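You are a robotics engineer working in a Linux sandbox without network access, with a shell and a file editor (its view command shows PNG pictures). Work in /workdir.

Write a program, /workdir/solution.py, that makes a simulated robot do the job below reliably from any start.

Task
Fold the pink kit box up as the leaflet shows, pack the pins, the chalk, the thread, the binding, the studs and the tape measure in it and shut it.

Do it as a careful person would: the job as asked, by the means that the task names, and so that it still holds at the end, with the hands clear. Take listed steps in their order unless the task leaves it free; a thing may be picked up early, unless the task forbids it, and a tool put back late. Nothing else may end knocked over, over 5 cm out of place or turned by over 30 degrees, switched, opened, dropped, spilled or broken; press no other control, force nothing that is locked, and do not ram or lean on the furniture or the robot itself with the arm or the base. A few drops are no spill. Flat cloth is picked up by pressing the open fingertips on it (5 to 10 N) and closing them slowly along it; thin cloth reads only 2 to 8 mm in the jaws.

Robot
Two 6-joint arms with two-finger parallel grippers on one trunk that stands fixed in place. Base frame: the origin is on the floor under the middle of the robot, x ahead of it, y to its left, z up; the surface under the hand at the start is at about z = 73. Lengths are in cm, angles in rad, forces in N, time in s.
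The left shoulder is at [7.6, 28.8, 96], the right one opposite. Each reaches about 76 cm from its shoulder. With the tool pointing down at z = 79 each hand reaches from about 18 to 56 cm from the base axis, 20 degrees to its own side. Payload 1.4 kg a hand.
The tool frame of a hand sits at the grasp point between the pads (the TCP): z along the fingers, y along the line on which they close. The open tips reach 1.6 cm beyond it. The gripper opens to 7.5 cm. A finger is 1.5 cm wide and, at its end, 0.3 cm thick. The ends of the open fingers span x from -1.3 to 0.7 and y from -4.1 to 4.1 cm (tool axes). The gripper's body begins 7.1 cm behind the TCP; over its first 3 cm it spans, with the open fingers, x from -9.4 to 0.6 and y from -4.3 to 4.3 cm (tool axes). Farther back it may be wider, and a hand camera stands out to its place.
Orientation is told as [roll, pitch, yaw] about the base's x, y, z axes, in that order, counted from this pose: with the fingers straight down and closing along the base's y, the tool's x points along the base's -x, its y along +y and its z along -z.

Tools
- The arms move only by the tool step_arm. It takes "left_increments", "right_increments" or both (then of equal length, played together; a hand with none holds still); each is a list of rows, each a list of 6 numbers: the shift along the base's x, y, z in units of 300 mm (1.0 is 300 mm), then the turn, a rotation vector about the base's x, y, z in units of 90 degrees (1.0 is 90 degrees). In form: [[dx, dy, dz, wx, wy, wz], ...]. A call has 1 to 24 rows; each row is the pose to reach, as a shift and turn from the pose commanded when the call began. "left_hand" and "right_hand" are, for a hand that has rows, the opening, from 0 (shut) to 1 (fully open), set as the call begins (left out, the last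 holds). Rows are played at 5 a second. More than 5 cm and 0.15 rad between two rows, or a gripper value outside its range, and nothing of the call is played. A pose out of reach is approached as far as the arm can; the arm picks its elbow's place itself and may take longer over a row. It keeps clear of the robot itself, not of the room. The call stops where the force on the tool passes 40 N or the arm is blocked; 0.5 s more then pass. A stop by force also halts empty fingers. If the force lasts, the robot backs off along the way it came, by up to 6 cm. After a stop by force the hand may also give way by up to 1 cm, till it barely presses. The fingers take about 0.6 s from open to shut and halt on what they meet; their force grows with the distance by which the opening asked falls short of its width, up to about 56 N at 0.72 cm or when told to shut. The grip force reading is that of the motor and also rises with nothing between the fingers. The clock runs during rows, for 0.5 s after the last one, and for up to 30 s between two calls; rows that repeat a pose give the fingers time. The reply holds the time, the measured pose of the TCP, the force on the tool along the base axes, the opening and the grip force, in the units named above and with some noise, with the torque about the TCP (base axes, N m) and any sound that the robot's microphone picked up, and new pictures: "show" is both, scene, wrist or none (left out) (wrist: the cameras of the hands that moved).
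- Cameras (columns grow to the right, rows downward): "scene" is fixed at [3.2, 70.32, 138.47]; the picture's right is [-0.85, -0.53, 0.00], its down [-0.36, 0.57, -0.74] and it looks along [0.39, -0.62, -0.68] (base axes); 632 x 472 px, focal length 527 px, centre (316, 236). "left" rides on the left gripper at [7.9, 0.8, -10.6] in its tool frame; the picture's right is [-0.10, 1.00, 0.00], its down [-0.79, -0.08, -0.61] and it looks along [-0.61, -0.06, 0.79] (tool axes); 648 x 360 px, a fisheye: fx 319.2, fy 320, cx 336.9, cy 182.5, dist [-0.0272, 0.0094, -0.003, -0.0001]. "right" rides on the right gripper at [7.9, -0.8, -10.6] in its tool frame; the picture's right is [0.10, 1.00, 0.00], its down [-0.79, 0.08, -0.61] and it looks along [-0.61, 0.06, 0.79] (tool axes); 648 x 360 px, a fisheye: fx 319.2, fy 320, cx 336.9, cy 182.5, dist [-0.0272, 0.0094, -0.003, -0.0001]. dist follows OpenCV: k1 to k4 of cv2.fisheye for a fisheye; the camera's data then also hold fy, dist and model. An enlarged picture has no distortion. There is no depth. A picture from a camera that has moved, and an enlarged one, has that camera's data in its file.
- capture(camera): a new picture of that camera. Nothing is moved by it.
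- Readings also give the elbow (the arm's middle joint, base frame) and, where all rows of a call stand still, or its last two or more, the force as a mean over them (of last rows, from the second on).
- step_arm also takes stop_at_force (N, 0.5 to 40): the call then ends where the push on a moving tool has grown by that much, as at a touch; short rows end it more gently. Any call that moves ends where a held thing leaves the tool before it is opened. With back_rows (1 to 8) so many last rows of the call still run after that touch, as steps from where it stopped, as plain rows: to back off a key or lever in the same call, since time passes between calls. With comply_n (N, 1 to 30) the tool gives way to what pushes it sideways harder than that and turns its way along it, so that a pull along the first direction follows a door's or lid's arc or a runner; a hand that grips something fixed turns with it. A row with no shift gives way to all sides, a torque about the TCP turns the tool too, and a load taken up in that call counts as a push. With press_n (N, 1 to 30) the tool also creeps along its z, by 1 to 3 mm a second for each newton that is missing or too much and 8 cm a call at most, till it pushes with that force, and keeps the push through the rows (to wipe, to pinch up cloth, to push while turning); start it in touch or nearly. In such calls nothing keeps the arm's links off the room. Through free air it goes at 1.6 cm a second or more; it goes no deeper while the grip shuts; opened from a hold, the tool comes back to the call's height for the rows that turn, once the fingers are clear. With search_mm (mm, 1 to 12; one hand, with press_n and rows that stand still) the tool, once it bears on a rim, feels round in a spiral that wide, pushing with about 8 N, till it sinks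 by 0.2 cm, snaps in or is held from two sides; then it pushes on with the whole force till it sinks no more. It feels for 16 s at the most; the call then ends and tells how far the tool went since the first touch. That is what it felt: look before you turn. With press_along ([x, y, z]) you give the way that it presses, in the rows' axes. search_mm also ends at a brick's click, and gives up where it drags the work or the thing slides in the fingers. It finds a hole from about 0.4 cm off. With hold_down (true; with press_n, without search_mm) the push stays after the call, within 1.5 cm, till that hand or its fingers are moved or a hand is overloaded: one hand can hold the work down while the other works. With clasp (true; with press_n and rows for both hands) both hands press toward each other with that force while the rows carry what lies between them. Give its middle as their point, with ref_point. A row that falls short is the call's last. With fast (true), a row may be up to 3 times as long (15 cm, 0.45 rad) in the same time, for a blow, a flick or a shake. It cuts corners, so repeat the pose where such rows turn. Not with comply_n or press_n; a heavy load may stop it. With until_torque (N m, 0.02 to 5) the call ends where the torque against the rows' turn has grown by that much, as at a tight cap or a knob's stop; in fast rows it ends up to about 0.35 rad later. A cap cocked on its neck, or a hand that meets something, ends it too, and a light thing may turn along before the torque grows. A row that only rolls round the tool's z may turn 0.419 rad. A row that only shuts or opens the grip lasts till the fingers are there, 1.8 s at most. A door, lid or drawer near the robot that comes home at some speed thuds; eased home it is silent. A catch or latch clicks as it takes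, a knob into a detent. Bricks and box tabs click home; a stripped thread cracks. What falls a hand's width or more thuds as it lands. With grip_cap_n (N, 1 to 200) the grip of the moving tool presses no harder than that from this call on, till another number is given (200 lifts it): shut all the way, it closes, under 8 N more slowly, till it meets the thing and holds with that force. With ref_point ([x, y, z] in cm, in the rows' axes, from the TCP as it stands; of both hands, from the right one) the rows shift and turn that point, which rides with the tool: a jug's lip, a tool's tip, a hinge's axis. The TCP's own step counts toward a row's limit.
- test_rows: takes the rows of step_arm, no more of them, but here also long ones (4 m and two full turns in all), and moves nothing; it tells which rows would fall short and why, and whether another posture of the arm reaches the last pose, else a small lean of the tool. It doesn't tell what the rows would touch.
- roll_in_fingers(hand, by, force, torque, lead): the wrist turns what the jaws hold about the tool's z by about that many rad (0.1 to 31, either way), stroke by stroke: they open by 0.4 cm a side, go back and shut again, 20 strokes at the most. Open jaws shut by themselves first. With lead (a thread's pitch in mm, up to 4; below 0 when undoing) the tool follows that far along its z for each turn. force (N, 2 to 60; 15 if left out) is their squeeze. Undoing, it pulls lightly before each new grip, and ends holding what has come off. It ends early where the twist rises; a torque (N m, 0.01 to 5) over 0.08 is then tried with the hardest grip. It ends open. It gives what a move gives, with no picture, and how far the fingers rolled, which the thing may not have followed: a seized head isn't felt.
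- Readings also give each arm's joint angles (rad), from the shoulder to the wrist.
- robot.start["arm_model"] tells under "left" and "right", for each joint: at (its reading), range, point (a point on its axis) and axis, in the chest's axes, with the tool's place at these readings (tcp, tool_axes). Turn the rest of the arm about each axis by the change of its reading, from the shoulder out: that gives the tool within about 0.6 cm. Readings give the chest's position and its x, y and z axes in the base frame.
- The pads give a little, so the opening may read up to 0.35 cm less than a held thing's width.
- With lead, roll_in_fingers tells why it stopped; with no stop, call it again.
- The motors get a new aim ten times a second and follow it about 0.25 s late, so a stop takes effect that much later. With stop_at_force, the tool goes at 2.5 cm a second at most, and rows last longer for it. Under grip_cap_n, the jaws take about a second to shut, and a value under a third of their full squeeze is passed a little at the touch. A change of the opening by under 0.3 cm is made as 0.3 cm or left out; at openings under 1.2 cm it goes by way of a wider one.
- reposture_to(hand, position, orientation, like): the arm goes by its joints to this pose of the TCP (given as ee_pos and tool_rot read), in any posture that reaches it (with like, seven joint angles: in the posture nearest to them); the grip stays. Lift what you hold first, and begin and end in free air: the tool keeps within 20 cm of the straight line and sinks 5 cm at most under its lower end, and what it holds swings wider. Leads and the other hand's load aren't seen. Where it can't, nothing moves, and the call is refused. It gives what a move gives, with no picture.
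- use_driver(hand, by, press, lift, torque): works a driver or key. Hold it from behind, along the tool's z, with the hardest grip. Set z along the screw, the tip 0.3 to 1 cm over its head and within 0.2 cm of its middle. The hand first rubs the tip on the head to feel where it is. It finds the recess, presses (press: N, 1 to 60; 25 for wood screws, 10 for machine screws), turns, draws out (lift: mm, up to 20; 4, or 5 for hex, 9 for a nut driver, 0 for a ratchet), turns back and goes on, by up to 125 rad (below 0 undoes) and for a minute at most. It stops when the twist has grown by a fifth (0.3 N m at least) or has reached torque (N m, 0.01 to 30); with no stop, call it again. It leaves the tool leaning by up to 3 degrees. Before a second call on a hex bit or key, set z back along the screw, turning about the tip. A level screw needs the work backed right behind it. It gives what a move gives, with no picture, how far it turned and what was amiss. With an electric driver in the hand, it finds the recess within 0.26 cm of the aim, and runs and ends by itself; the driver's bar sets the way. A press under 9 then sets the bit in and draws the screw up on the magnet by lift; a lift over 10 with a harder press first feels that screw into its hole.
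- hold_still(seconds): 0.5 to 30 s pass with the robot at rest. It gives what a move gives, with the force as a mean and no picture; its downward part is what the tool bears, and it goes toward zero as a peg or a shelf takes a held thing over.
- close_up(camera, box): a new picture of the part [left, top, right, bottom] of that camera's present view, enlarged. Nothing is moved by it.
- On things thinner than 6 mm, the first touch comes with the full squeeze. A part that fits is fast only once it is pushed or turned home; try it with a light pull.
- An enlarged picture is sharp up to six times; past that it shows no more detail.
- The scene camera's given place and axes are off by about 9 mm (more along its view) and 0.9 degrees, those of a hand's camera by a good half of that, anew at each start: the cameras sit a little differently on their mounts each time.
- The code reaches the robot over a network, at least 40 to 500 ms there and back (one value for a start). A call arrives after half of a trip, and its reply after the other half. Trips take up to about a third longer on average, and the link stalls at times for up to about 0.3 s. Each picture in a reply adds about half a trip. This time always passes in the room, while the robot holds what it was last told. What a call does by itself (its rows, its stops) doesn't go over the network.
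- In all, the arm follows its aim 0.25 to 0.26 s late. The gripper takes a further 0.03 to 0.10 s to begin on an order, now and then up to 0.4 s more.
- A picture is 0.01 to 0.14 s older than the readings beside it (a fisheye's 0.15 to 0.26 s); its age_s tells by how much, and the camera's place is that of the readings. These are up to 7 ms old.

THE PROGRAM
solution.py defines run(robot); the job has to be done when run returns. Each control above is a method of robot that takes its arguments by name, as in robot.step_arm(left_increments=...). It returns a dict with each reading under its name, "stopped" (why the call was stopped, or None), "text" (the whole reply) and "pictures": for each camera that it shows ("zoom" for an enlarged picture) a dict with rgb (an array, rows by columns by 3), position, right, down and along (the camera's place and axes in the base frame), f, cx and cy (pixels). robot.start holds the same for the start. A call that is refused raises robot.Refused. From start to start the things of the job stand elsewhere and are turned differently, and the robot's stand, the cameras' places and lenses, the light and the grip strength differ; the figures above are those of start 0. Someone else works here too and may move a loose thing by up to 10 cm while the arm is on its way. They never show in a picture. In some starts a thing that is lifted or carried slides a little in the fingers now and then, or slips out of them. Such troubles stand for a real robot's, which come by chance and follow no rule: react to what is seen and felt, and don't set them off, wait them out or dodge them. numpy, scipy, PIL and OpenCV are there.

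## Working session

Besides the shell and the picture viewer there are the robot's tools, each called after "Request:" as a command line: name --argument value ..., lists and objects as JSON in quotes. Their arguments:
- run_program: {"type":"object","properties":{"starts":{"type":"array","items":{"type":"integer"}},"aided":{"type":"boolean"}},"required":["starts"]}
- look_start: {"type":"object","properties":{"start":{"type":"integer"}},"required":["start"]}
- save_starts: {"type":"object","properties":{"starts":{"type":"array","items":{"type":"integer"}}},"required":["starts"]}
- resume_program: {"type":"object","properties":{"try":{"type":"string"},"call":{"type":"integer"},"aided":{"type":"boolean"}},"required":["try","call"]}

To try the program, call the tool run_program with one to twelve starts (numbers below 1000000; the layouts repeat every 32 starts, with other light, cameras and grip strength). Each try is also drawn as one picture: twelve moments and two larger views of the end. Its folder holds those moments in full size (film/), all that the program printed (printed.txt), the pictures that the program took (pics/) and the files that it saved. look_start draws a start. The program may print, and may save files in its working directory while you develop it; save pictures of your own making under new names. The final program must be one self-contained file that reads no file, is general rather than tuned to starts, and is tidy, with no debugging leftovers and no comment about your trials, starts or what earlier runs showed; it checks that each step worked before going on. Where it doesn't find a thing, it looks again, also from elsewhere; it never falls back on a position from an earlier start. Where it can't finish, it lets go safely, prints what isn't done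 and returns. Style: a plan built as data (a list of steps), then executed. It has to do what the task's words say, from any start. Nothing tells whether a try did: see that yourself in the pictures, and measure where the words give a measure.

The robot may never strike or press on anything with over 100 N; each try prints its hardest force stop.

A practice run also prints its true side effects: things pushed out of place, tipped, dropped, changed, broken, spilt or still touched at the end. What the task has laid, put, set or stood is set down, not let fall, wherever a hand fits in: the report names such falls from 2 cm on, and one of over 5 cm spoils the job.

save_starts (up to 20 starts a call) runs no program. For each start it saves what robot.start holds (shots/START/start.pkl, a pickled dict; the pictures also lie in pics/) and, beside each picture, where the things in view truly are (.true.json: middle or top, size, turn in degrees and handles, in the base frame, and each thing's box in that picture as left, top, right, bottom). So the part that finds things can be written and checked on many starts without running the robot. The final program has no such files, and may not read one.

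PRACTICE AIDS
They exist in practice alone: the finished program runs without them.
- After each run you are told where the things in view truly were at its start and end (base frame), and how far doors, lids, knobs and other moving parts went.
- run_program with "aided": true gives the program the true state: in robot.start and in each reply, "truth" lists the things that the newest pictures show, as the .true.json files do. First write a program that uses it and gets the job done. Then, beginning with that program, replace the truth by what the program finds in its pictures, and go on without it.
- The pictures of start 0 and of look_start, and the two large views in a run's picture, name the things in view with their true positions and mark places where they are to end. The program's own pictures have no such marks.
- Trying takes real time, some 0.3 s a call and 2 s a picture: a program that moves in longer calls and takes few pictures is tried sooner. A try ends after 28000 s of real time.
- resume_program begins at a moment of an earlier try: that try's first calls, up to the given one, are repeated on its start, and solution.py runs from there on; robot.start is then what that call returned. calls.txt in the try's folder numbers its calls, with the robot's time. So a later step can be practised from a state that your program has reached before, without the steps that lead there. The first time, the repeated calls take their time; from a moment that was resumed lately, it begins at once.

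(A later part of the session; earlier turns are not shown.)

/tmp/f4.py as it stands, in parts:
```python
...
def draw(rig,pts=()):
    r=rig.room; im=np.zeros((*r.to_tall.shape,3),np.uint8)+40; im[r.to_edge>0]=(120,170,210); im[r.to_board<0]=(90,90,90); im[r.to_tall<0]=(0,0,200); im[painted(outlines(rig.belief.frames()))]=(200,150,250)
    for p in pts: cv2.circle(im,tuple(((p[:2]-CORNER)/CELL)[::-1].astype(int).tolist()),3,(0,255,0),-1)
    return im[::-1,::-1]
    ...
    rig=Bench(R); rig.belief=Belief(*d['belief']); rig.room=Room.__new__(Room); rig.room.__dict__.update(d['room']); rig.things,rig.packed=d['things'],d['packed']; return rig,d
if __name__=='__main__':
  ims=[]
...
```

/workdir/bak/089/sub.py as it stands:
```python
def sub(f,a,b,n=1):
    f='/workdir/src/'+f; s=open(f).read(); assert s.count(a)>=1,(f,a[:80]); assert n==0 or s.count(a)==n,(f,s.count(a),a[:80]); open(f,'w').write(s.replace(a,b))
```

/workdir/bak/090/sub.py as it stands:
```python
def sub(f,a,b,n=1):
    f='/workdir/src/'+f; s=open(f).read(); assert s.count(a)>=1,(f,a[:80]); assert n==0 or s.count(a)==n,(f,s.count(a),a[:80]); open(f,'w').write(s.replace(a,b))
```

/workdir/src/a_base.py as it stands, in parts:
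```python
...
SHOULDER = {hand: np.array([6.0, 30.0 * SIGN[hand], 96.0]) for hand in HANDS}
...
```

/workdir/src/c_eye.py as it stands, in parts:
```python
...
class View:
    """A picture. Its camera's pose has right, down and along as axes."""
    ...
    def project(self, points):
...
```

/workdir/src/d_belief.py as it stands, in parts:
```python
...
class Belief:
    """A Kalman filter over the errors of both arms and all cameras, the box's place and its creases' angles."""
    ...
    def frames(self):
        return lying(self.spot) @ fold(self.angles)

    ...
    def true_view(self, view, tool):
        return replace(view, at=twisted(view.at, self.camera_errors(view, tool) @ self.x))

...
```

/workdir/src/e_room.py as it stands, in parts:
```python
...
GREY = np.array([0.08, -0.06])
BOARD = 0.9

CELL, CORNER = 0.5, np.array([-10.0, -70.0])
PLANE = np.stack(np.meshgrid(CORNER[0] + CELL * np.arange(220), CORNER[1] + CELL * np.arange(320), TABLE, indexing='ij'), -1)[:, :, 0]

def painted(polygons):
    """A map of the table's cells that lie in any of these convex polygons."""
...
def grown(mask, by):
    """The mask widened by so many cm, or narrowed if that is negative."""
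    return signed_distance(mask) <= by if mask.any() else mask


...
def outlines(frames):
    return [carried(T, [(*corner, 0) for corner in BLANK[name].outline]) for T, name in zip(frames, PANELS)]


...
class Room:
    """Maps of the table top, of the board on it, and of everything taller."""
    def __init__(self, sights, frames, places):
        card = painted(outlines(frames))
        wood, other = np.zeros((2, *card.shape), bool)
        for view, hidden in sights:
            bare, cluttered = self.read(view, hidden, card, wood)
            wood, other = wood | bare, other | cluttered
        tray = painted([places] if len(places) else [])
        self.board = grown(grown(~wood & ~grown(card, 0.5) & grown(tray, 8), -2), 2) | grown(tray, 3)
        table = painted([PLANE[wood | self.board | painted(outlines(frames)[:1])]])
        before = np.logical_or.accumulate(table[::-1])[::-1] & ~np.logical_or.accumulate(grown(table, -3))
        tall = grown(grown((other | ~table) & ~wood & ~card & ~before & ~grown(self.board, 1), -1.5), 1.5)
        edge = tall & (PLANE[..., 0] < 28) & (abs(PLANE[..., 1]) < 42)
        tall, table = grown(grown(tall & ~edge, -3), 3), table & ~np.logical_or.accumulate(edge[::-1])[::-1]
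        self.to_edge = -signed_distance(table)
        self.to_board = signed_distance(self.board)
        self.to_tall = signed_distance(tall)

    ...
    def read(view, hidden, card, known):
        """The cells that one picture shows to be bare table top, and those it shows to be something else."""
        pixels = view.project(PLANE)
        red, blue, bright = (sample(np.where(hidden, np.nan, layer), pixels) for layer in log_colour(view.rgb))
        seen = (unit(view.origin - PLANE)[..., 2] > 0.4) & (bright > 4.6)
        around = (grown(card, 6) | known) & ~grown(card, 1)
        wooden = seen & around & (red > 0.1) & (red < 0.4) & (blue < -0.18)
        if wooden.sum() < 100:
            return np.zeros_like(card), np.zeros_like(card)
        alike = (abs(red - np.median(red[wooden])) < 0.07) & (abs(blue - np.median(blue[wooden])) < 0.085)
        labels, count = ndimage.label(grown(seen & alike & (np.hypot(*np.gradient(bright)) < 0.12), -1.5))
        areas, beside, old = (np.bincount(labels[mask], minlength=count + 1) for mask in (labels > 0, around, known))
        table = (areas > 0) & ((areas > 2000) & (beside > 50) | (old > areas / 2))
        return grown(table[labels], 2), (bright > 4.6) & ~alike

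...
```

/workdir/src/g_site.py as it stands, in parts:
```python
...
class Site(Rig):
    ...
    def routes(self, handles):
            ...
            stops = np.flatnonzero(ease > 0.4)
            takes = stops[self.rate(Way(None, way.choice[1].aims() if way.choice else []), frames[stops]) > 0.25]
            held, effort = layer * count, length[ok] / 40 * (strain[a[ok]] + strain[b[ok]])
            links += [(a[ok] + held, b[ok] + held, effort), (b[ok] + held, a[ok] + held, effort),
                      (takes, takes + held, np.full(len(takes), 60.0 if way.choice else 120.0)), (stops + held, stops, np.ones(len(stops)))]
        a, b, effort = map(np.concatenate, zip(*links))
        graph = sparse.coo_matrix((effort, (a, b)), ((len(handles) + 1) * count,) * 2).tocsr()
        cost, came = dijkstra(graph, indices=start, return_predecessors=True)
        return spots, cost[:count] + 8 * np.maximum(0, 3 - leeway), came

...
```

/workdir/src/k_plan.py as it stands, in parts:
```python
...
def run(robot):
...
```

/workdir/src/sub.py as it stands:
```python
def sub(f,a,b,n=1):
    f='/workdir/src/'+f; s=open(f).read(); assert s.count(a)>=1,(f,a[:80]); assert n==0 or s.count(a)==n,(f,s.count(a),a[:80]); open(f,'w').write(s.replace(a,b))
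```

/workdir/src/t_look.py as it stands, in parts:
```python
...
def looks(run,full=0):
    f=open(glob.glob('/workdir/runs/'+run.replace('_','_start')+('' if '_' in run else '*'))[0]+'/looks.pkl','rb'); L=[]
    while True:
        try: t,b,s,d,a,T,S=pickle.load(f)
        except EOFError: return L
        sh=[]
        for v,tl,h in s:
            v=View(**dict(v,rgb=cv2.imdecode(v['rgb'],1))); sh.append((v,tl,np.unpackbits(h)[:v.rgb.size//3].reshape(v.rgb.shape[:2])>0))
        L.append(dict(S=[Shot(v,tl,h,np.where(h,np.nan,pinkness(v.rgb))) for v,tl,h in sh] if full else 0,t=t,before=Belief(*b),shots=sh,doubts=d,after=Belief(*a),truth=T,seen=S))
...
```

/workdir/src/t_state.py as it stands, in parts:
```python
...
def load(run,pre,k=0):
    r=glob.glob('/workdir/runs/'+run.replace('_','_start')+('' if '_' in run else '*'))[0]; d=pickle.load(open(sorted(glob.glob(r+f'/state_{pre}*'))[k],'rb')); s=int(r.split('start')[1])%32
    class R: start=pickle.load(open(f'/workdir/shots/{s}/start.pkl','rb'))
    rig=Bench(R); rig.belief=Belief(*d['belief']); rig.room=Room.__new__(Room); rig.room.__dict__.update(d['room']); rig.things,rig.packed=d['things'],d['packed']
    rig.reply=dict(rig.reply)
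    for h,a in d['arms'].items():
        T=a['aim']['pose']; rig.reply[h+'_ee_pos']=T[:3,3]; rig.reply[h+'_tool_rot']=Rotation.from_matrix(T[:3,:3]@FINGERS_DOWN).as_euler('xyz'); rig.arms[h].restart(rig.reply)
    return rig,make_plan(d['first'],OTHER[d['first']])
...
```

```bash
cd /workdir && cat det | head -30; ./det 100_66 | cut -c1-170; for s in 68 98 100; do echo; echo $s; grep -E "slide|==|While|STOP" runs/100_start$s/detail.txt | cut -c1-150 | grep -v "packing the"; done; cat > /tmp/g5.py <<'E'
exec(open('/tmp/f4.py').read().split("def loadno")[0])
ims=[]
for r in ('100_66','100_98','100_68','100_100'):
    rig,plan=load(r,'00'); im=np.ascontiguousarray(draw(rig,[v[0] for v in rig.things.values()]+[SHOULDER['left'],SHOULDER['right']])); ims.append(cv2.resize(im,None,fx=1.5,fy=1.5,interpolation=0))
cv2.imwrite('/tmp/a.png',np.vstack([np.hstack(ims[:2]),np.hstack(ims[2:])]))
E
python3 /tmp/g5.py
```

```text
#!/bin/bash
# det RUN_start [from to] | det RUN_start -t (around troubles)
d=$(ls -d /workdir/runs/${1%_*}_start${1#*_}); f() { sed -e 's/  */ /g' -e 's/\[ /[/g' -e 's/; the commanded pose is now the measured one//' -e 's/(the readings are from after the stop)//' -e 's/ l: F\[[^]]*\] w7.[0-9]*/ L/' $d/detail.txt | uniq | cut -c1-${W:-190}; }
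if [ "$2" = -t ]; then f | grep -E -B${3:-2} -A${4:-1} "^While|STOP (stopped|None)" | grep -v "held thing"; elif [ "$2" = -s ]; then f | grep -E "==|slide|While" | sed -e 's/(\[.*) //' | awk '{printf "%s; ", $0}' | sed -e 's/== //g' -e 's/ the / /g'; echo; else f | awk -v a=${2:-0} -v b=${3:-1e9} '{if($1+0>0)t=$1+0} t>=a&&t<=b'; fi
0 see slr 0.91 (34,26,11) e[0.4 0.1 0.1]
13 see s 0.93 (34,26,11) e[0.4 0. 0.4]
22 see l 0.79 !rfe2/11 (34,26,11) e[0.5 -0.1 0.1]
32 see l 0.87 (34,26,11) e[0.4 0.1 0.2]
38 see l 0.73 !bw5/17 !lbe6/17 (34,26,11) e[0.5 -0. 0.1]
52 see l 0.83 (34,26,11) e[0.4 0.1 0.1]
62 see l 0.87 !lfe3/11 (34,26,11) e[0.4 0.1 0.2]
68 see l 0.91 (34,26,11) e[0.5 -0. 0.1]
68 things {'pins': 0.3, 'chalk': 0.2, 'thread': 0.3, 'binding': 0.2, 'studs': 0.5, 'tape measure': 0.1}
72 slide None [33.9 25.7 11.1] [35.9 21.7 11.1]
76 see l 0.74 !bw1/15 (34,26,11) e[0.4 0.1 0.2]
85 see ls 0.91 (35,24,11) e[0.4 -0.1 0.3]
85 slide None [35.2 23.8 11.3] [37.2 21.8 11.3]
89 see l 0.74 !bw0/14 (35,24,11) e[0.4 -0.1 0.3]
98 see ls 0.88 !bw0/14 (37,22,11) e[0.4 -0.2 0.2]
102 == 0 lifting the left side ([-10.6, -2.7], -1, 0) 0.3
111 see l 0.74 !fw0/15 (37,22,11) e[0.3 -0.2 0.1]
129 see l 0.77 (37,22,11) e[0.5 -0.1 -1. ] ls=9/8
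131 == 0 lifting the left side ([-10.6, -2.7], -1, 0) 0.3
135 see l 0.87 (37,22,11) e[0.4 -0.1 -0.8]
153 see l 0.97 (37,23,12) e[0.2 -0.2 -0.2] ls=25/23
While folding the left side: there is no place at which it can be done
194 see lls 0.92 (37,23,12) e[0.3 -0.1 0.1] ls=19/23
While folding the left side: there is no place at which it can be done
228 see lls 0.92 !l6/14 (37,23,12) e[0.3 -0. 0.1]
While folding the left side: there is no place at which it can be done
260 see lls 0.92 (37,23,12) e[0.3 -0. 0.1]
While folding the left side: there is no place at which it can be done
294 see lls 0.92 (37,23,12) e[0.3 -0. 0.1]
While folding the left side: there is no place at which it can be done
326 see lls 0.93 !l6/14 (37,23,12) e[0.3 -0. 0.1]
Not done: folding the left side, lifting the right side, folding the right side, turning in the left front ear, turning in the right front ear, lifting the inner wall, ra
cpu 35

68
96 slide None [ 31.1  17.7 -54.7] [ 27.1  27.7 -54.7]
114 slide None [ 28.5  24.6 -54.7] [ 26.5  26.6 -54.7]
129 == 0 lifting the right side ([10.6, 2.7], -1, 0) 1.0
151 == 0 lifting the right side ([10.6, 2.7], -1, 0) 1.0
174 == 0 lifting the right side ([10.6, 2.7], -1, 0) 0.9
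198 == 0 lifting the right side ([10.6, 2.7], -1, 0) 0.8
221 slide None [ 27.5  26.  -54.1] [ 21.5  30.  -54.1]
241 slide None [ 22.9  29.  -55.5] [ 20.9  31.  -55.5]
255 slide None [ 21.6  30.4 -55.9] [ 23.6  28.4 -55.9]
270 slide None [ 23.1  29.3 -56. ] [ 27.1  27.3 -56. ]
285 slide ('right side', 20) [ 25.8  28.1 -56. ] [ 31.8  34.1 106. ]
319 == 1 folding the right side ([10.6, 0.0], 1, 0) 2.0
364 == 2 lifting the left side ([-10.6, 0.0], -1, 0) 2.0
388 == 2 lifting the left side ([-10.6, 0.0], -1, 0) 2.0
410 == 2 lifting the left side ([-10.6, 0.0], -1, 0) 2.0
429 STOP stopped in row 1 (left hand): the force on the tool passed its limit at 40 N (the readings are from after the stop); the commanded pose is no
While lifting the left side: stopped in row 1 (left hand): the force on the tool passed its limit at 40 N (the readings are from after the stop); the 
483 == 3 folding the left side ([-10.6, 0.0], -1, -10) 1.6
532 slide ('left side', 0) [ 31.6  33.9 104.1] [ 33.6  35.9 164.1]
554 == 4 turning in the right front ear (-1, 155) 1.7
620 slide ('left side', 0) [ 33.6  36.5 163.8] [ 29.6  40.5 211.8]
653 == 5 turning in the left front ear (1, 148) 1.9
724 slide ('left side', 0) [ 29.5  40.9 211.1] [ 29.5  22.9 283.1]
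754 slide ('right side', 0) [ 29.5  23.2 282.6] [ 33.5  29.2 366.6]
779 == 6 lifting the inner wall ([-3.5, -13.6], -1, 0) 2.0
804 == 6 lifting the inner wall ([-3.5, -13.6], -1, 0) 2.0
826 slide ('right side', 0) [ 33.3  30.1 366.7] [ 33.3  38.1 498.7]
854 slide ('left side', 0) [ 34.   38.7 497.5] [ 26.   34.7 545.5]
879 == 7 raising the front wall ([0.0, -13.6], 1, -20) 1.2
912 STOP stopped in row 6 (left hand): the held thing left the tool; the commanded pose is now the measured one []
While raising the front wall: the flap is not between the jaws
987 slide ('left side', 0) [ 27.1  34.  546.1] [ 33.1  36.  402.1]
1014 slide ('right side', 0) [ 32.8  35.9 402.9] [ 32.8  29.9 372.9]
1043 == 6 lifting the inner wall ([-3.5, -13.6], -1, 0) 1.7
1067 slide ('right side', 0) [ 32.7  30.1 372.9] [ 32.7  38.1 504.9]
1097 slide ('left side', 0) [ 32.5  38.  504.4] [ 28.5  36.  564.4]
1123 == 7 raising the front wall ([0.0, -13.6], 1, 0) 1.0
1184 == 7 raising the front wall ([0.0, -13.6], 1, 0) 1.0
1238 == 8 locking the inner wall ([5.0, -8.2], 1, 0) 0.8
1256 STOP stopped in row 23 (right hand): the arm was blocked (hand on something outside); the commanded pose is now the measured one []
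While locking the inner wall: stopped in row 23 (right hand): the arm was blocked (hand on something outside); the commanded pose is now the measured 
1305 == 8 locking the inner wall ([5.0, -8.2], 1, 0) 0.8
1327 STOP stopped in row 23 (right hand): the arm was blocked (hand on something outside); the commanded pose is now the measured one []
While locking the inner wall: stopped in row 23 (right hand): the arm was blocked (hand on something outside); the commanded pose is now the measured 
1378 == 8 locking the inner wall ([5.0, -8.2], 1, 0) 0.8
1399 STOP stopped in row 23 (right hand): the arm was blocked (hand on something outside); the commanded pose is now the measured one []
While locking the inner wall: stopped in row 23 (right hand): the arm was blocked (hand on something outside); the commanded pose is now the measured 
1450 == 8 locking the inner wall ([5.0, -8.2], 1, 0) 0.8
1515 slide ('left side', 0) [ 30.1  36.5 561.1] [ 32.1  42.5 573.1]
1550 == 9 turning in the right back ear (-1, 155) 1.7
1612 == 10 turning in the left back ear (1, 148) 1.3
1679 slide ('left side', -10) [ 31.9  42.6 573.6] [ 57.9  24.6 447.6]
1716 == 11 lifting the right wing ([10.2, 22.0], 1, 0) 2.0
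1741 == 11 lifting the right wing ([10.2, 22.0], 1, 0) 2.0
1763 == 12 folding the right wing ([10.2, 22.0], 1, -10) 2.0
1813 == 13 lifting the left wing ([-10.2, 22.0], -1, 0) 2.0
1836 == 13 lifting the left wing ([-10.2, 22.0], -1, 0) 2.0
1858 == 13 lifting the left wing ([-10.2, 22.0], -1, 0) 2.0
1881 == 13 lifting the left wing ([-10.2, 22.0], -1, 0) 2.0
1904 == 13 lifting the left wing ([-10.2, 22.0], -1, 0) 2.0
1926 slide ('left side', -10) [ 57.7  24.1 447.8] [ 55.7  24.1 447.8]
1951 slide ('right side', -30) [ 56.3  24.3 448. ] [ 54.3  24.3 448. ]
1974 slide ('left side', -20) [ 54.3  23.9 448. ] [ 62.3  25.9 442. ]
1998 == 14 folding the left wing ([-10.2, 22.0], -1, -30) 1.2
2048 slide ('left side', -20) [ 62.1  25.1 442.1] [ 50.1  29.1 406.1]
2075 == 15 lifting the lid flap ([0.0, 28.2], 1, 0) 2.0
2102 == 15 lifting the lid flap ([0.0, 28.2], 1, 0) 2.0
2124 == 16 folding the lid flap ([0.0, 28.2], 1, 0) 2.0

98
112 slide None [34.  25.6 11.2] [20.  57.6 11.2]
137 slide None [23.7 47.7  8.8] [19.7 57.7  8.8]
159 slide None [21.2 54.5  9.5] [19.2 56.5  9.5]
176 == 0 lifting the left side ([-10.6, 2.7], 1, 0) 1.9
199 == 0 lifting the left side ([-10.6, 2.7], 1, 0) 1.9
224 slide ('left side', 20) [20.1 56.   9.4] [18.1 58.  -8.6]
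252 == 1 folding the left side ([-10.6, 0.0], 1, 0) 2.0
301 == 2 lifting the right side ([10.6, 0.0], -1, 0) 1.1
327 == 2 lifting the right side ([10.6, 0.0], -1, 0) 1.0
352 slide ('left side', 10) [19.9 56.9 -7.8] [19.9 46.9 -7.8]
376 slide ('right side', 20) [19.9 47.1 -7.9] [31.9 31.1 88.1]
417 == 3 folding the right side ([10.6, 0.0], 1, 0) 2.0
465 slide ('left side', 0) [31.  29.9 86. ] [ 27.   37.9 206. ]
494 == 4 turning in the left front ear (1, 148) 1.9
566 slide ('left side', 0) [ 26.4  38.  205.4] [ 34.4  34.  175.4]
603 == 5 turning in the right front ear (-1, 155) 1.5
672 slide ('left side', 10) [ 34.1  34.  175.4] [34.1 30.  13.4]
712 == 6 lifting the inner wall ([-3.5, -13.6], -1, 0) 2.0
740 == 6 lifting the inner wall ([-3.5, -13.6], -1, 0) 2.0
765 slide ('left side', 10) [34.2 29.7 11.6] [ 34.2  29.7 167.6]
801 slide ('left side', 0) [ 33.8  30.3 166.5] [ 31.8  28.3 172.5]
827 == 7 raising the front wall ([3.5, -13.6], 1, -10) 1.4
886 == 8 locking the inner wall ([5.0, -8.2], 1, 0) 2.0
919 STOP stopped in row 3 (left hand): the held thing left the tool; the commanded pose is now the measured one []
956 == 9 turning in the left back ear (1, 148) 2.0
1032 slide ('left side', 0) [ 31.5  28.8 171.3] [31.5 22.8 57.3]
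1072 == 10 turning in the right back ear (1, 148) 1.4
1138 slide ('right side', -20) [31.4 23.1 57.4] [ 21.4  83.1 159.4]
1184 == 11 lifting the left wing ([-10.2, 22.0], -1, 0) 2.0
1210 == 11 lifting the left wing ([-10.2, 22.0], -1, 0) 2.0
1234 == 11 lifting the left wing ([-10.2, 22.0], -1, 0) 2.0
1260 == 11 lifting the left wing ([-10.2, 22.0], -1, 0) 2.0
1284 == 11 lifting the left wing ([-10.2, 22.0], -1, 0) 2.0
1310 == 12 folding the left wing ([-10.2, 23.3], -1, -10) 1.8
1363 == 13 lifting the right wing ([10.2, 22.0], 1, 0) 2.0
1389 == 13 lifting the right wing ([10.2, 22.0], 1, 0) 2.0
1414 == 14 folding the right wing ([10.2, 22.0], 1, -20) 2.0
1467 slide ('right side', -20) [ 22.   83.1 159.1] [ 22.   71.1 111.1]
1496 == 15 lifting the lid flap ([0.0, 28.2], 1, 0) 2.0
1522 == 15 lifting the lid flap ([0.0, 28.2], 1, 0) 2.0
1547 == 15 lifting the lid flap ([0.0, 28.2], 1, 0) 2.0
1572 == 16 folding the lid flap ([0.0, 28.2], 1, 0) 2.0

100
95 slide None [ 31.2  17.4 -55.2] [ 27.2  25.4 -55.2]
113 slide None [ 28.7  22.7 -55. ] [ 26.7  26.7 -55. ]
129 == 0 lifting the right side ([10.6, 2.7], -1, 0) 0.9
151 == 0 lifting the right side ([10.6, 2.7], -1, 0) 1.0
175 slide ('right side', 20) [ 27.   26.8 -54.2] [ 33.   32.8 101.8]
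210 == 1 folding the right side ([10.6, 0.0], 1, 0) 2.0
256 == 2 lifting the left side ([-10.6, 0.0], -1, 0) 2.0
280 == 2 lifting the left side ([-10.6, 0.0], -1, 0) 2.0
302 == 2 lifting the left side ([-10.6, 0.0], -1, 0) 2.0
325 == 3 folding the left side ([-10.6, 0.0], -1, -10) 1.4
374 slide ('left side', 0) [33.  30.3 99.8] [ 35.   34.3 159.8]
397 == 4 turning in the right front ear (-1, 155) 1.9
459 slide ('left side', 0) [ 34.6  34.2 159.5] [ 30.6  40.2 213.5]
494 == 5 turning in the left front ear (1, 148) 1.9
565 slide ('left side', 0) [ 30.8  40.5 213.2] [32.8 36.5 45.2]
602 slide ('right side', 0) [32.5 36.5 46. ] [32.5 30.5 16. ]
631 == 6 lifting the inner wall ([-3.5, -13.6], -1, 0) 1.4
655 == 6 lifting the inner wall ([-3.5, -13.6], -1, 0) 1.4
677 == 6 lifting the inner wall ([-3.5, -13.6], -1, 0) 1.5
700 == 6 lifting the inner wall ([-3.5, -13.6], -1, 0) 1.5
722 == 6 lifting the inner wall ([-3.5, -13.6], -1, 0) 1.5
745 == 6 lifting the inner wall ([-3.5, -13.6], -1, 0) 1.6
763 slide ('right side', 0) [32.5 30.9 16.6] [ 32.5  38.9 142.6]
792 slide ('left side', 0) [ 32.5  39.  142. ] [ 26.5  35.  184. ]
819 == 7 raising the front wall ([0.0, -13.6], 1, -20) 1.3
877 == 7 raising the front wall ([0.0, -13.6], 1, 0) 1.4
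904 STOP stopped in row 2 (left hand): the held thing left the tool; the commanded pose is now the measured one []
934 == 7 raising the front wall ([0.0, -13.6], 1, 0) 1.4
981 == 7 raising the front wall ([0.0, -13.6], 1, 0) 1.4
1028 == 7 raising the front wall ([0.0, -13.6], 1, 0) 1.4
1074 == 8 locking the inner wall ([5.0, -8.2], 1, 0) 0.8
1136 slide ('left side', 0) [ 26.3  35.1 181.5] [ 34.3  41.1 205.5]
1169 == 9 turning in the right back ear (-1, 155) 2.0
1231 == 10 turning in the left back ear (1, 148) 1.1
1294 slide ('right side', 0) [ 34.6  41.3 207. ] [ 18.6  33.3 291. ]
1336 == 11 lifting the right wing ([10.2, 20.7], -1, 0) 2.0
1360 == 11 lifting the right wing ([10.2, 20.7], -1, 0) 2.0
1382 == 11 lifting the right wing ([10.2, 20.7], -1, 0) 2.0
1405 == 11 lifting the right wing ([10.2, 20.7], -1, 0) 2.0
1428 == 11 lifting the right wing ([10.2, 20.7], -1, 0) 2.0
1451 == 11 lifting the right wing ([10.2, 20.7], -1, 0) 2.0
1474 == 11 lifting the right wing ([10.2, 20.7], -1, 0) 2.0
1497 == 12 folding the right wing ([10.2, 22.0], -1, -20) 2.0
1547 == 13 lifting the left wing ([-10.2, 20.7], 1, 0) 1.0
1571 == 13 lifting the left wing ([-10.2, 20.7], 1, 0) 1.0
1593 == 14 folding the left wing ([-10.2, 20.7], 1, -20) 1.3
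1643 slide ('right side', 0) [ 20.7  33.4 290.7] [ 36.7  17.4 374.7]
1671 == 15 lifting the lid flap ([0.0, 28.2], 1, 0) 2.0
1699 == 15 lifting the lid flap ([0.0, 28.2], 1, 0) 2.0
1722 == 16 folding the lid flap ([0.0, 28.2], 1, 0) 2.0
While folding the lid flap: the flap is not between the jaws
1800 == 15 lifting the lid flap ([0.0, 28.2], 1, 0) 2.0
1824 == 16 folding the lid flap ([0.0, 28.2], 1, 0) 2.0
```

View /tmp/a.png

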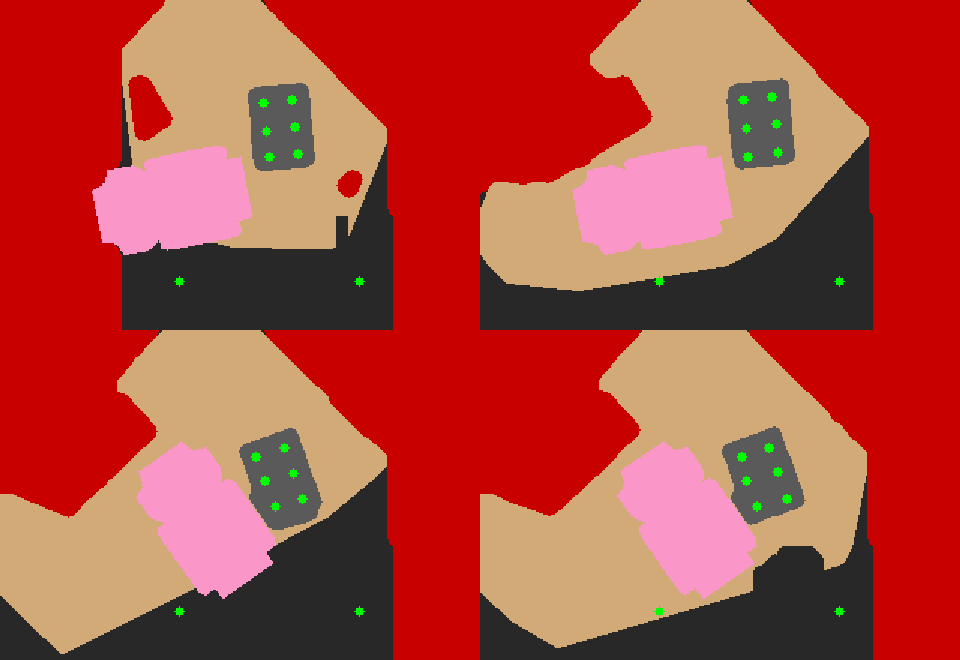

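```bash
cd /workdir && cat > /tmp/g6.py <<'E'
exec(open('/tmp/f4.py').read().split("def loadno")[0])
def sights(run,until=130):
    d='/workdir/runs/'+run.replace('_','_start'); f=open(d+'/looks.pkl','rb'); out=[]
    t0=pickle.load(open(sorted(glob.glob(d+'/state_00*'))[0],'rb'))['time']
    while True:
        try: t,b,s,dd,aa,T,S=pickle.load(f)
        except EOFError: break
        if t>t0: break
        B=Belief(*aa)
        for v,tool,h in s:
            v=View(**{**v,'rgb':cv2.imdecode(v['rgb'],1)}); hid=np.unpackbits(h)[:v.rgb[...,0].size].reshape(v.rgb.shape[:2])>0
            out.append((t,B.true_view(v,tool),hid,B))
    return out
if __name__=='__main__':
  ims=[]; known=np.zeros(PLANE.shape[:2],bool)
  for t,tv,hid,B in sights(sys.argv[1]):
    card=painted(outlines(B.frames())); bare,cl=Room.read(tv,hid,card,known); known|=bare
    i=np.ascontiguousarray(tv.rgb[...,::-1])
    for m,c in ((bare,(0,255,0)),(cl&~bare&~card,(0,0,255))):
        for p in tv.project(PLANE[::4,::4][m[::4,::4]]):
            if np.isfinite(p).all(): cv2.circle(i,tuple(int(x) for x in p),1,c,-1)
    ims.append(cv2.resize(i,(486,300)))
  ims+=[0*ims[0]]*(-len(ims)%3); cv2.imwrite('/tmp/a.png',np.vstack([np.hstack(ims[i:i+3]) for i in range(0,len(ims),3)]))
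E
python3 /tmp/g6.py 100_66; for s in 98 68 100; do head -14 runs/100_start$s/detail.txt | grep see | awk '{printf "%s ",$3}'; echo; done
```

```text
slr s r r r r l l l l l l 
slr s r r r r l l l l l l 
slr s r r r r l l l l l l 
```

View /tmp/a.png

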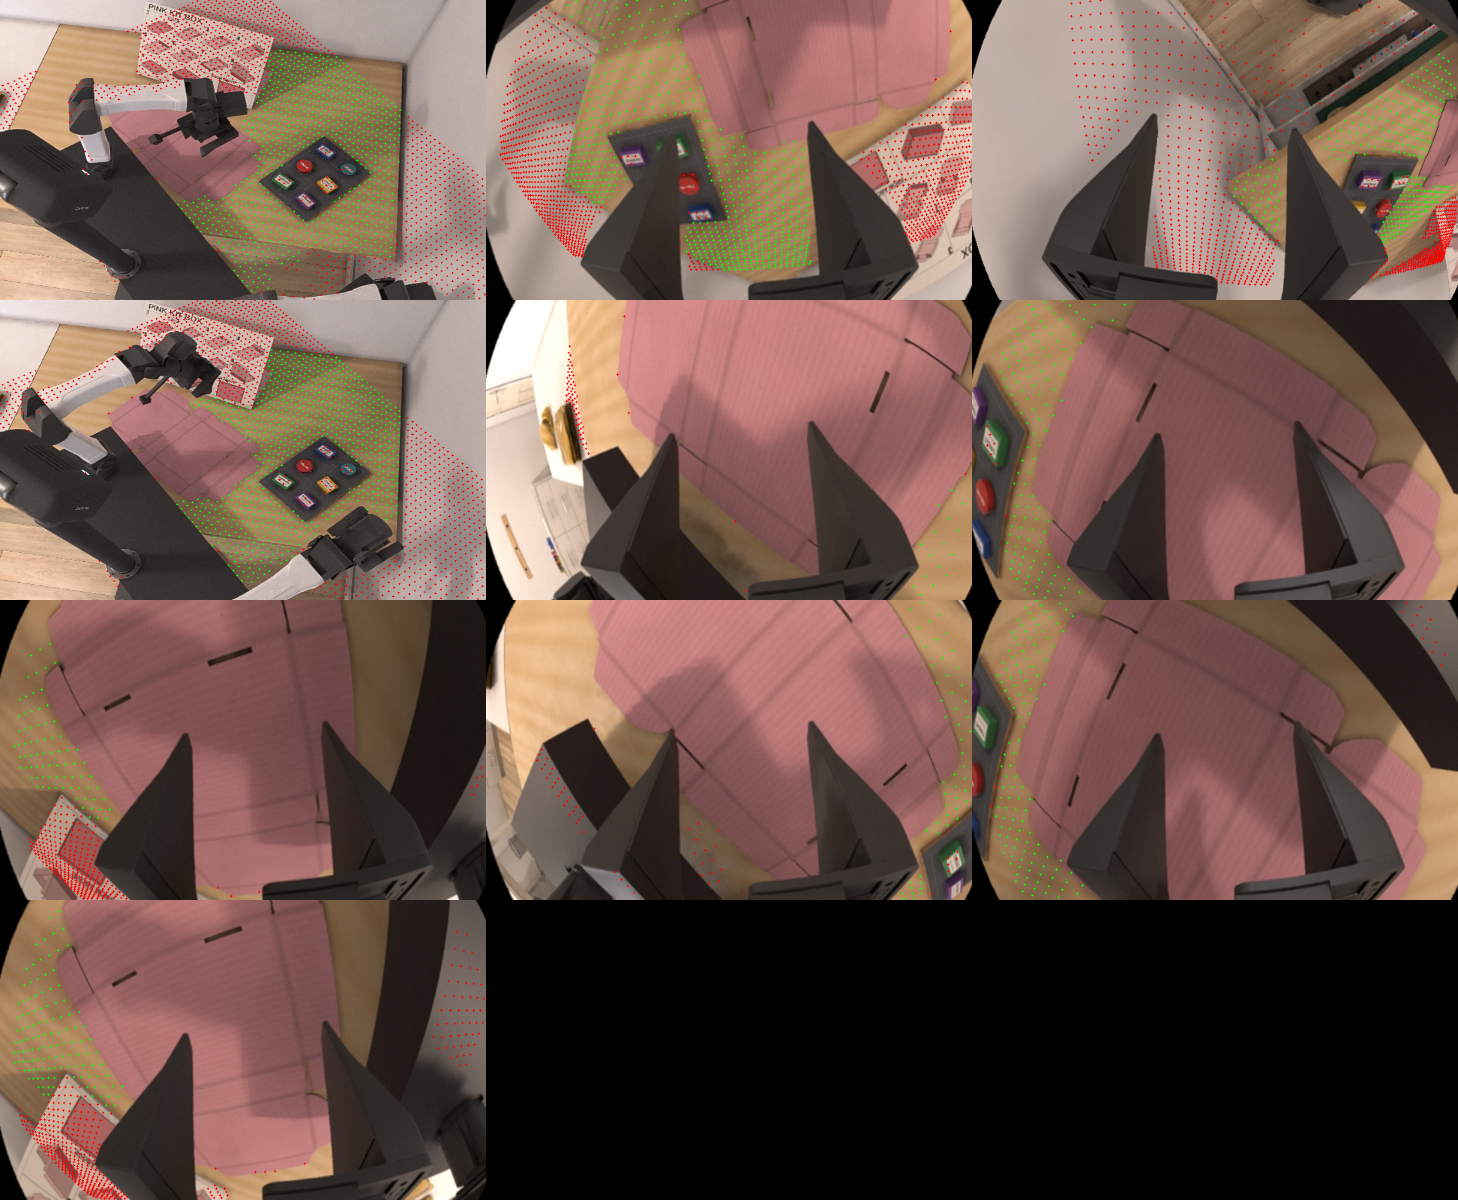

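```bash
cd /workdir && cat > /tmp/g7.py <<'E'
exec(open('/tmp/g6.py').read().split("if __name__")[0])
import os
runs=[os.path.basename(d).replace('_start','_') for d in sorted(glob.glob('/workdir/runs/088*')+glob.glob('/workdir/runs/09[89]*')+glob.glob('/workdir/runs/100*'))]
runs.sort(key=lambda r:int(r.split('_')[1])%32)
ims=[]
for r in runs:
    S=sights(r); rig,plan=load(r,'00'); rig.room=Room([(v,h) for t,v,h,B in S],rig.belief.frames(),np.array([s[:2] for s,_ in rig.things.values()]))
    im=np.ascontiguousarray(draw(rig)); im=cv2.resize(im,None,fx=.8,fy=.8,interpolation=cv2.INTER_AREA)
    f=open('/workdir/runs/'+r.replace('_','_start')+'/looks.pkl','rb')
    while True:
        try: sp=Belief(*pickle.load(f)[4]).spot
        except EOFError: break
        cv2.circle(im,(int((90-sp[1])*1.6),int((100-sp[0])*1.6)),1,(0,0,0),-1)
    cv2.putText(im,f"{r} L{int(r.split('_')[1])%32}",(3,170),0,.45,(255,255,255),1); ims.append(np.pad(im,((1,1),(1,1),(0,0)),constant_values=255))
ims+=[0*ims[0]]*(-len(ims)%6); cv2.imwrite(sys.argv[1],np.vstack([np.hstack(ims[i:i+6]) for i in range(0,len(ims),6)]))
E
time python3 /tmp/g7.py /tmp/a.png
```

```text
real	0m21.940s
user	0m20.009s
sys	0m1.697s
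```

View /tmp/a.png

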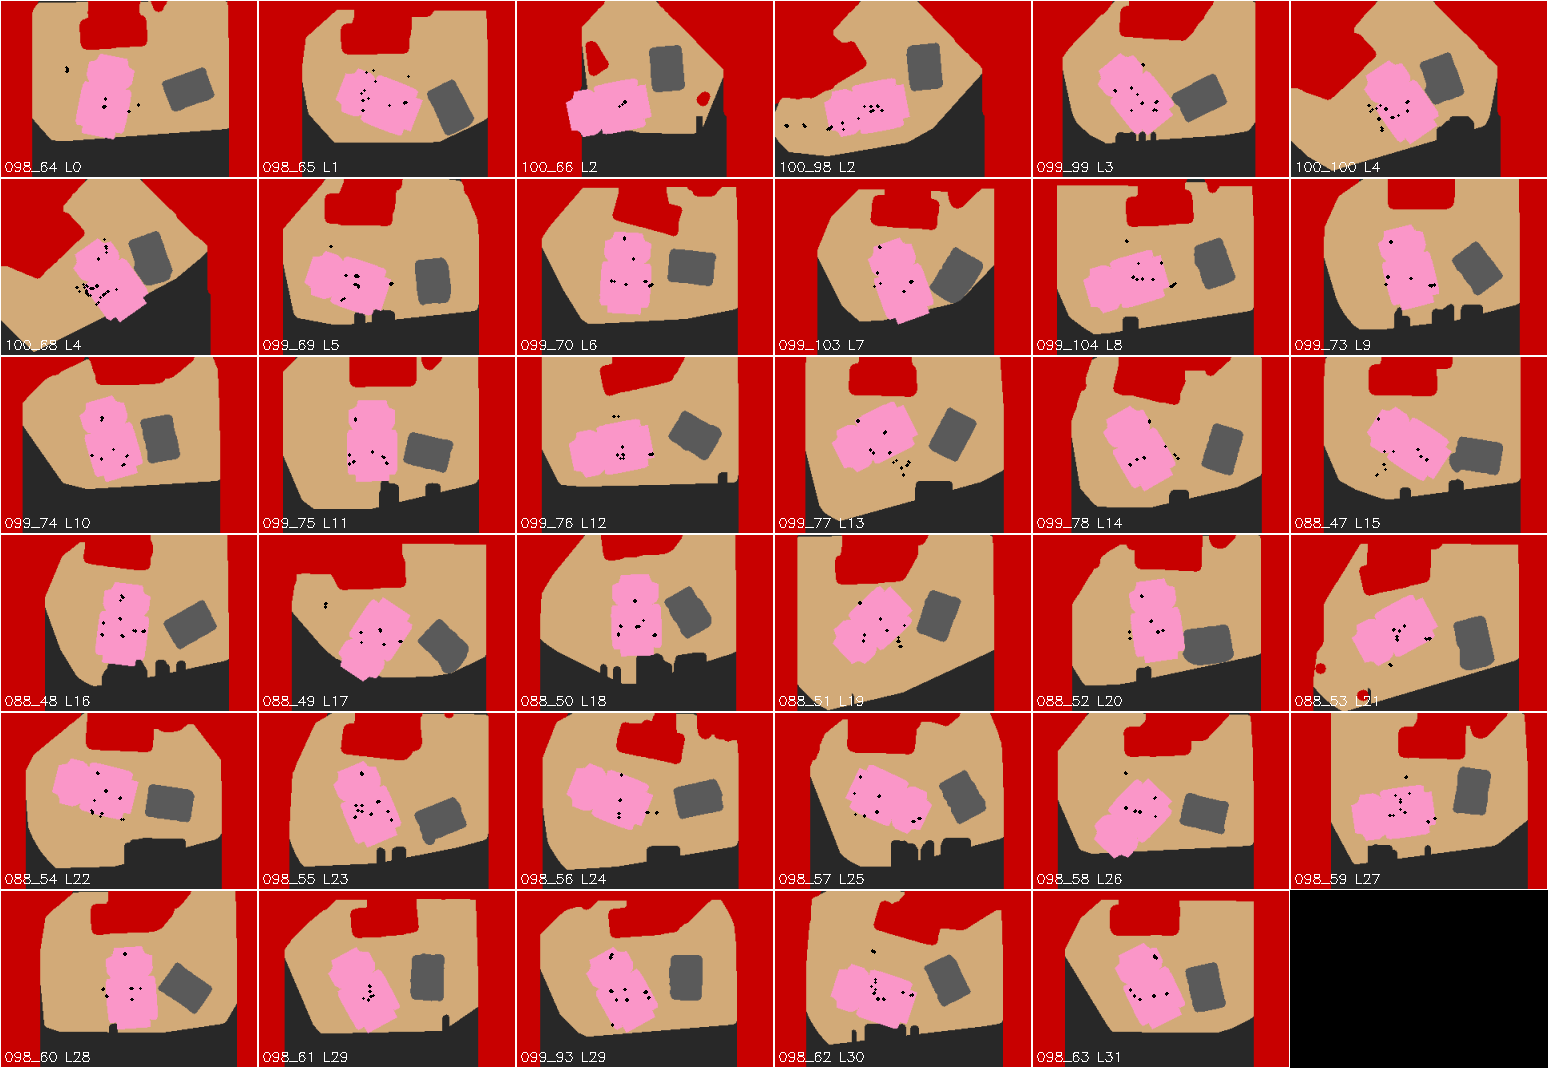

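```bash
cd /workdir && cat > /tmp/e.py <<'E'
exec(open('/workdir/src/sub.py').read())
sub('e_room.py','''        for view, hidden in sights:
            bare''','''        for view, hidden in sights + [sight for sight in sights if sight[0].camera == 'scene']:
            bare''')
sub('e_room.py','''        areas, beside, old = (np.bincount(labels[mask], minlength=count + 1) for mask in (labels > 0, around, known))
        table = (areas > 0) & ((areas > 2000) & (beside > 50) | (old > areas / 2))
''','''        areas, beside, sure, old = (np.bincount(labels[mask], minlength=count + 1)
                                    for mask in (labels > 0, around, grown(card, 6) & (PLANE[..., 0] > FRONT), known))
        table = (areas > 0) & ((areas > 2000) & (beside > 50) | (sure > 20) | (old > areas / 2))
''')
sub('e_room.py',"edge = tall & (PLANE[..., 0] < 28)","edge = tall & (PLANE[..., 0] < FRONT)")
sub('e_room.py',"BOARD = 0.9\n","BOARD = 0.9\n# Nearer to the robot than this the table may end, and a wooden floor is hard to tell from it.\nFRONT = 28\n")
sub('g_site.py',"return spots, cost[:count] + 8 * np.maximum(0, 3 - leeway), came","return spots, cost[:count] + 8 * np.maximum(0, 3 - leeway) + 20 * np.maximum(0, FRONT + 1 - spots[:, 0]), came")
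E
python3 /tmp/e.py; python3 /tmp/g7.py /tmp/a.png; for r in runs/088* runs/098* runs/099* runs/100*; do grep -E "== .*lifting" $r/detail.txt | awk '{print $6,$7}' | uniq -c | awk '{printf "%s ",$1}'; echo " ${r#runs/}"; done | column -c 200
```

```text
bash: column: command not found
```

View /tmp/a.png

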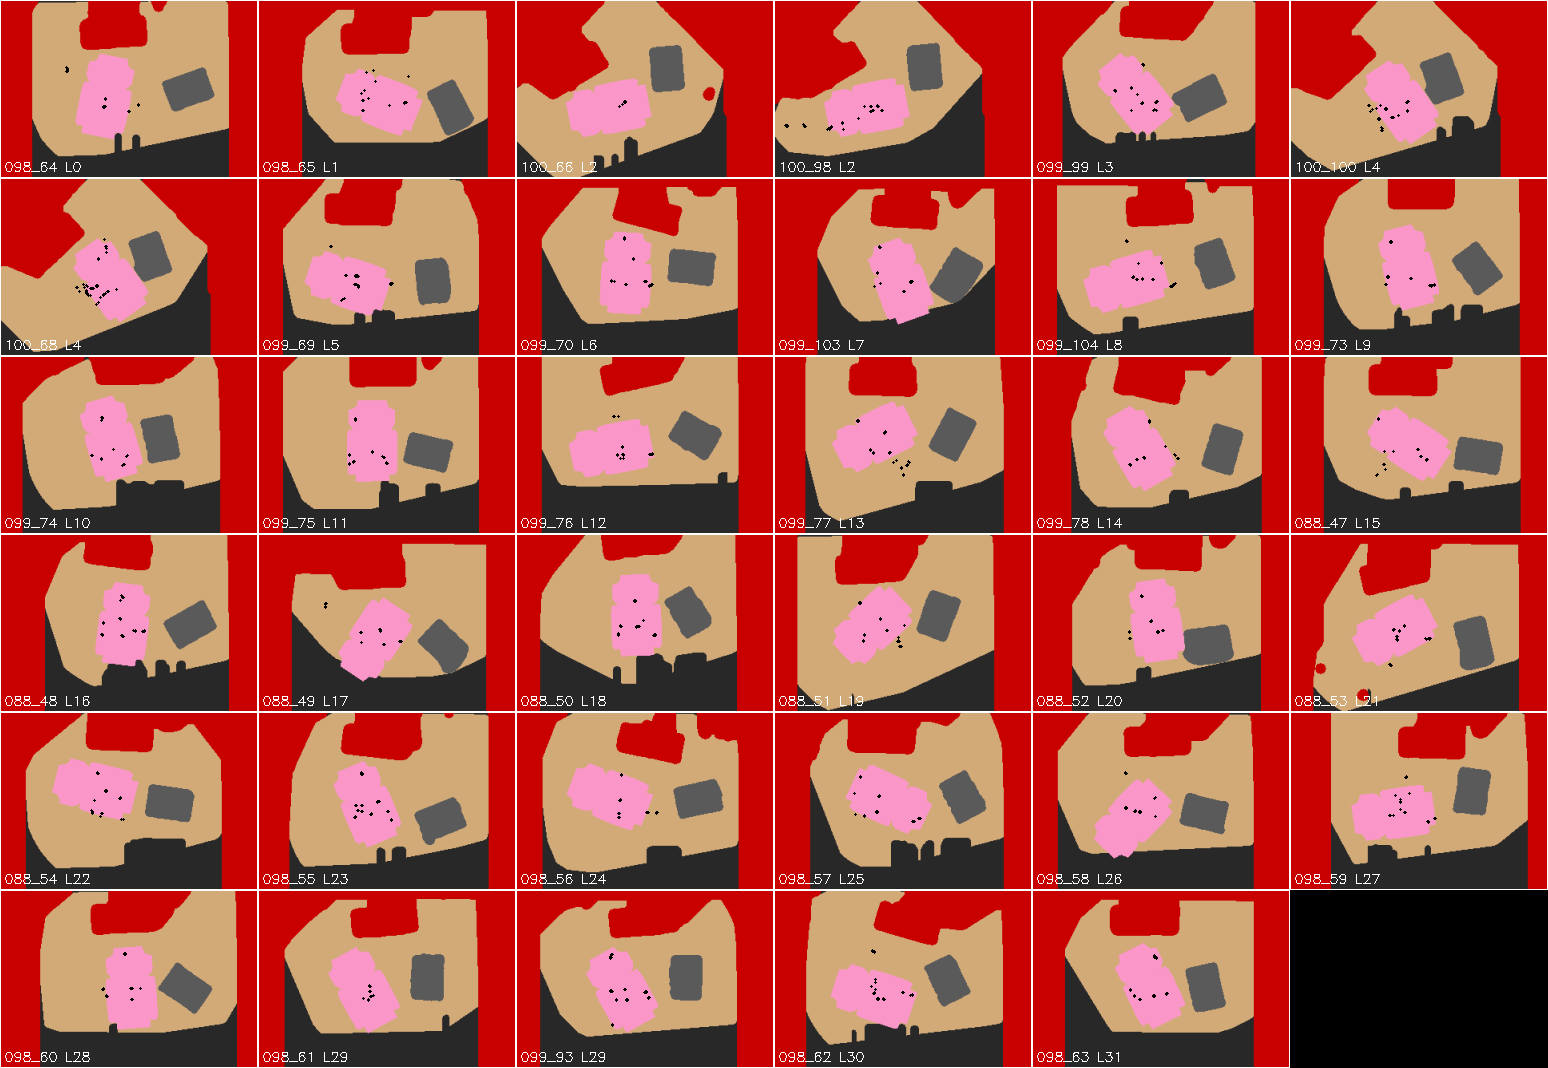

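```bash
cd /workdir && cat > /tmp/e.py <<'E'
exec(open('/workdir/src/sub.py').read())
sub('e_room.py',"for view, hidden in sights + [sight for sight in sights if sight[0].camera == 'scene']:","for view, hidden in sights:")
E
python3 /tmp/e.py; python3 /tmp/g7.py /tmp/b.png; python3 -c "
import cv2; cv2.imwrite('/tmp/a.png',cv2.imread('/tmp/b.png')[:534])"; for r in runs/088* runs/098* runs/099* runs/100*; do grep -E "== .*lifting" $r/detail.txt | awk '{print $6,$7}' | uniq -c | awk '{printf "%s",$1}'; echo -n " ${r#runs/???_start} | "; done
```

```text
222221 47 | 223323 48 | 123211 49 | 222221 50 | 242221 51 | 213221 52 | 223121 53 | 343322 54 | 333341 55 | 223222 56 | 112212 57 | 222222 58 | 223321 59 | 233332 60 | 224 61 | 123221 62 | 242522 63 | 243321 64 | 323522 65 | 112122 103 | 222322 104 | 222222 69 | 213212 70 | 232424 73 | 222221 74 | 222332 75 | 222322 76 | 323211 77 | 222212 78 | 232222 93 | 212222 99 | 236723 100 | 2 66 | 433252 68 | 222523 98 | 
```

View /tmp/a.png

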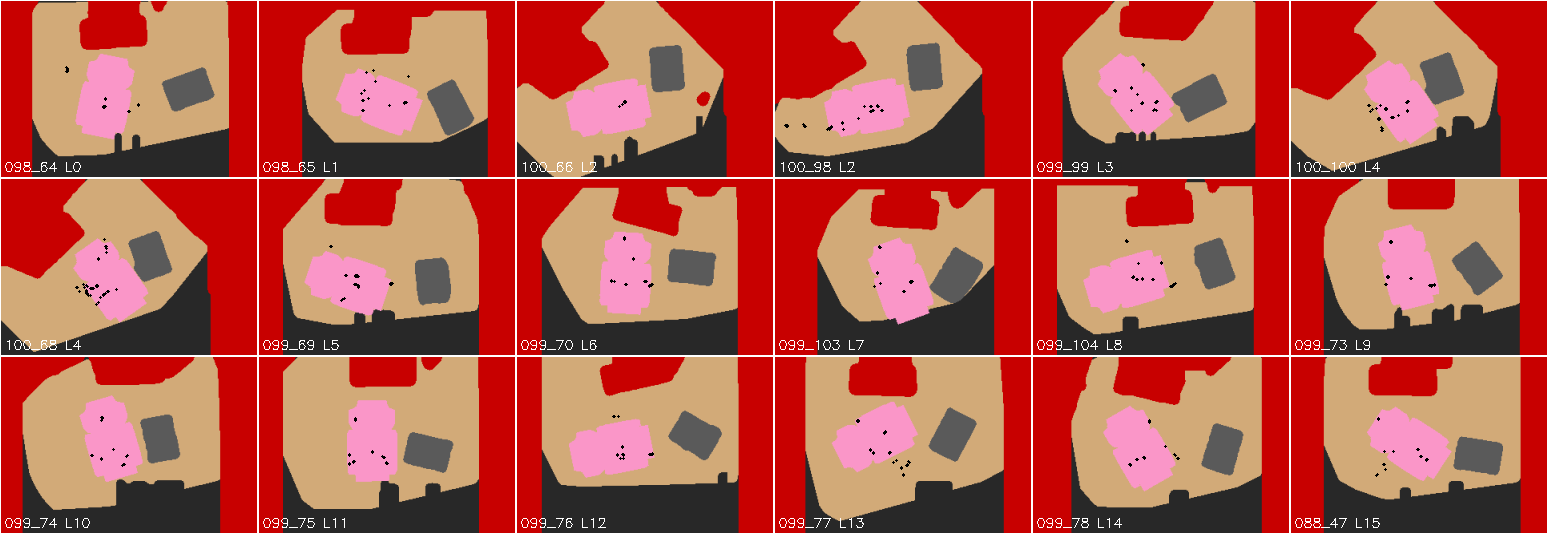

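```bash
cd /workdir && cat > /tmp/e.py <<'E'
exec(open('/workdir/src/sub.py').read())
sub('e_room.py','''        areas, beside, sure, old = (np.bincount(labels[mask], minlength=count + 1)
                                    for mask in (labels > 0, around, grown(card, 6) & (PLANE[..., 0] > FRONT), known))
        table = (areas > 0) & ((areas > 2000) & (beside > 50) | (sure > 20) | (old > areas / 2))
        return grown(table[labels], 2), (bright > 4.6) & ~alike
''','''        far = (labels > 0) & (PLANE[..., 0] > FRONT)
        areas, beside, behind, old = (np.bincount(labels[mask], minlength=count + 1) for mask in (labels > 0, around, around & far, known))
        table = (areas > 0) & ((areas > 2000) & (beside > 50) | (old > areas / 2))
        return grown(table[labels] | far & (behind > 20)[labels], 2), (bright > 4.6) & ~alike
''')
E
python3 /tmp/e.py; python3 /tmp/g7.py /tmp/b.png; python3 -c "
import cv2; cv2.imwrite('/tmp/a.png',cv2.imread('/tmp/b.png'))"
```

```text
(no output)
```

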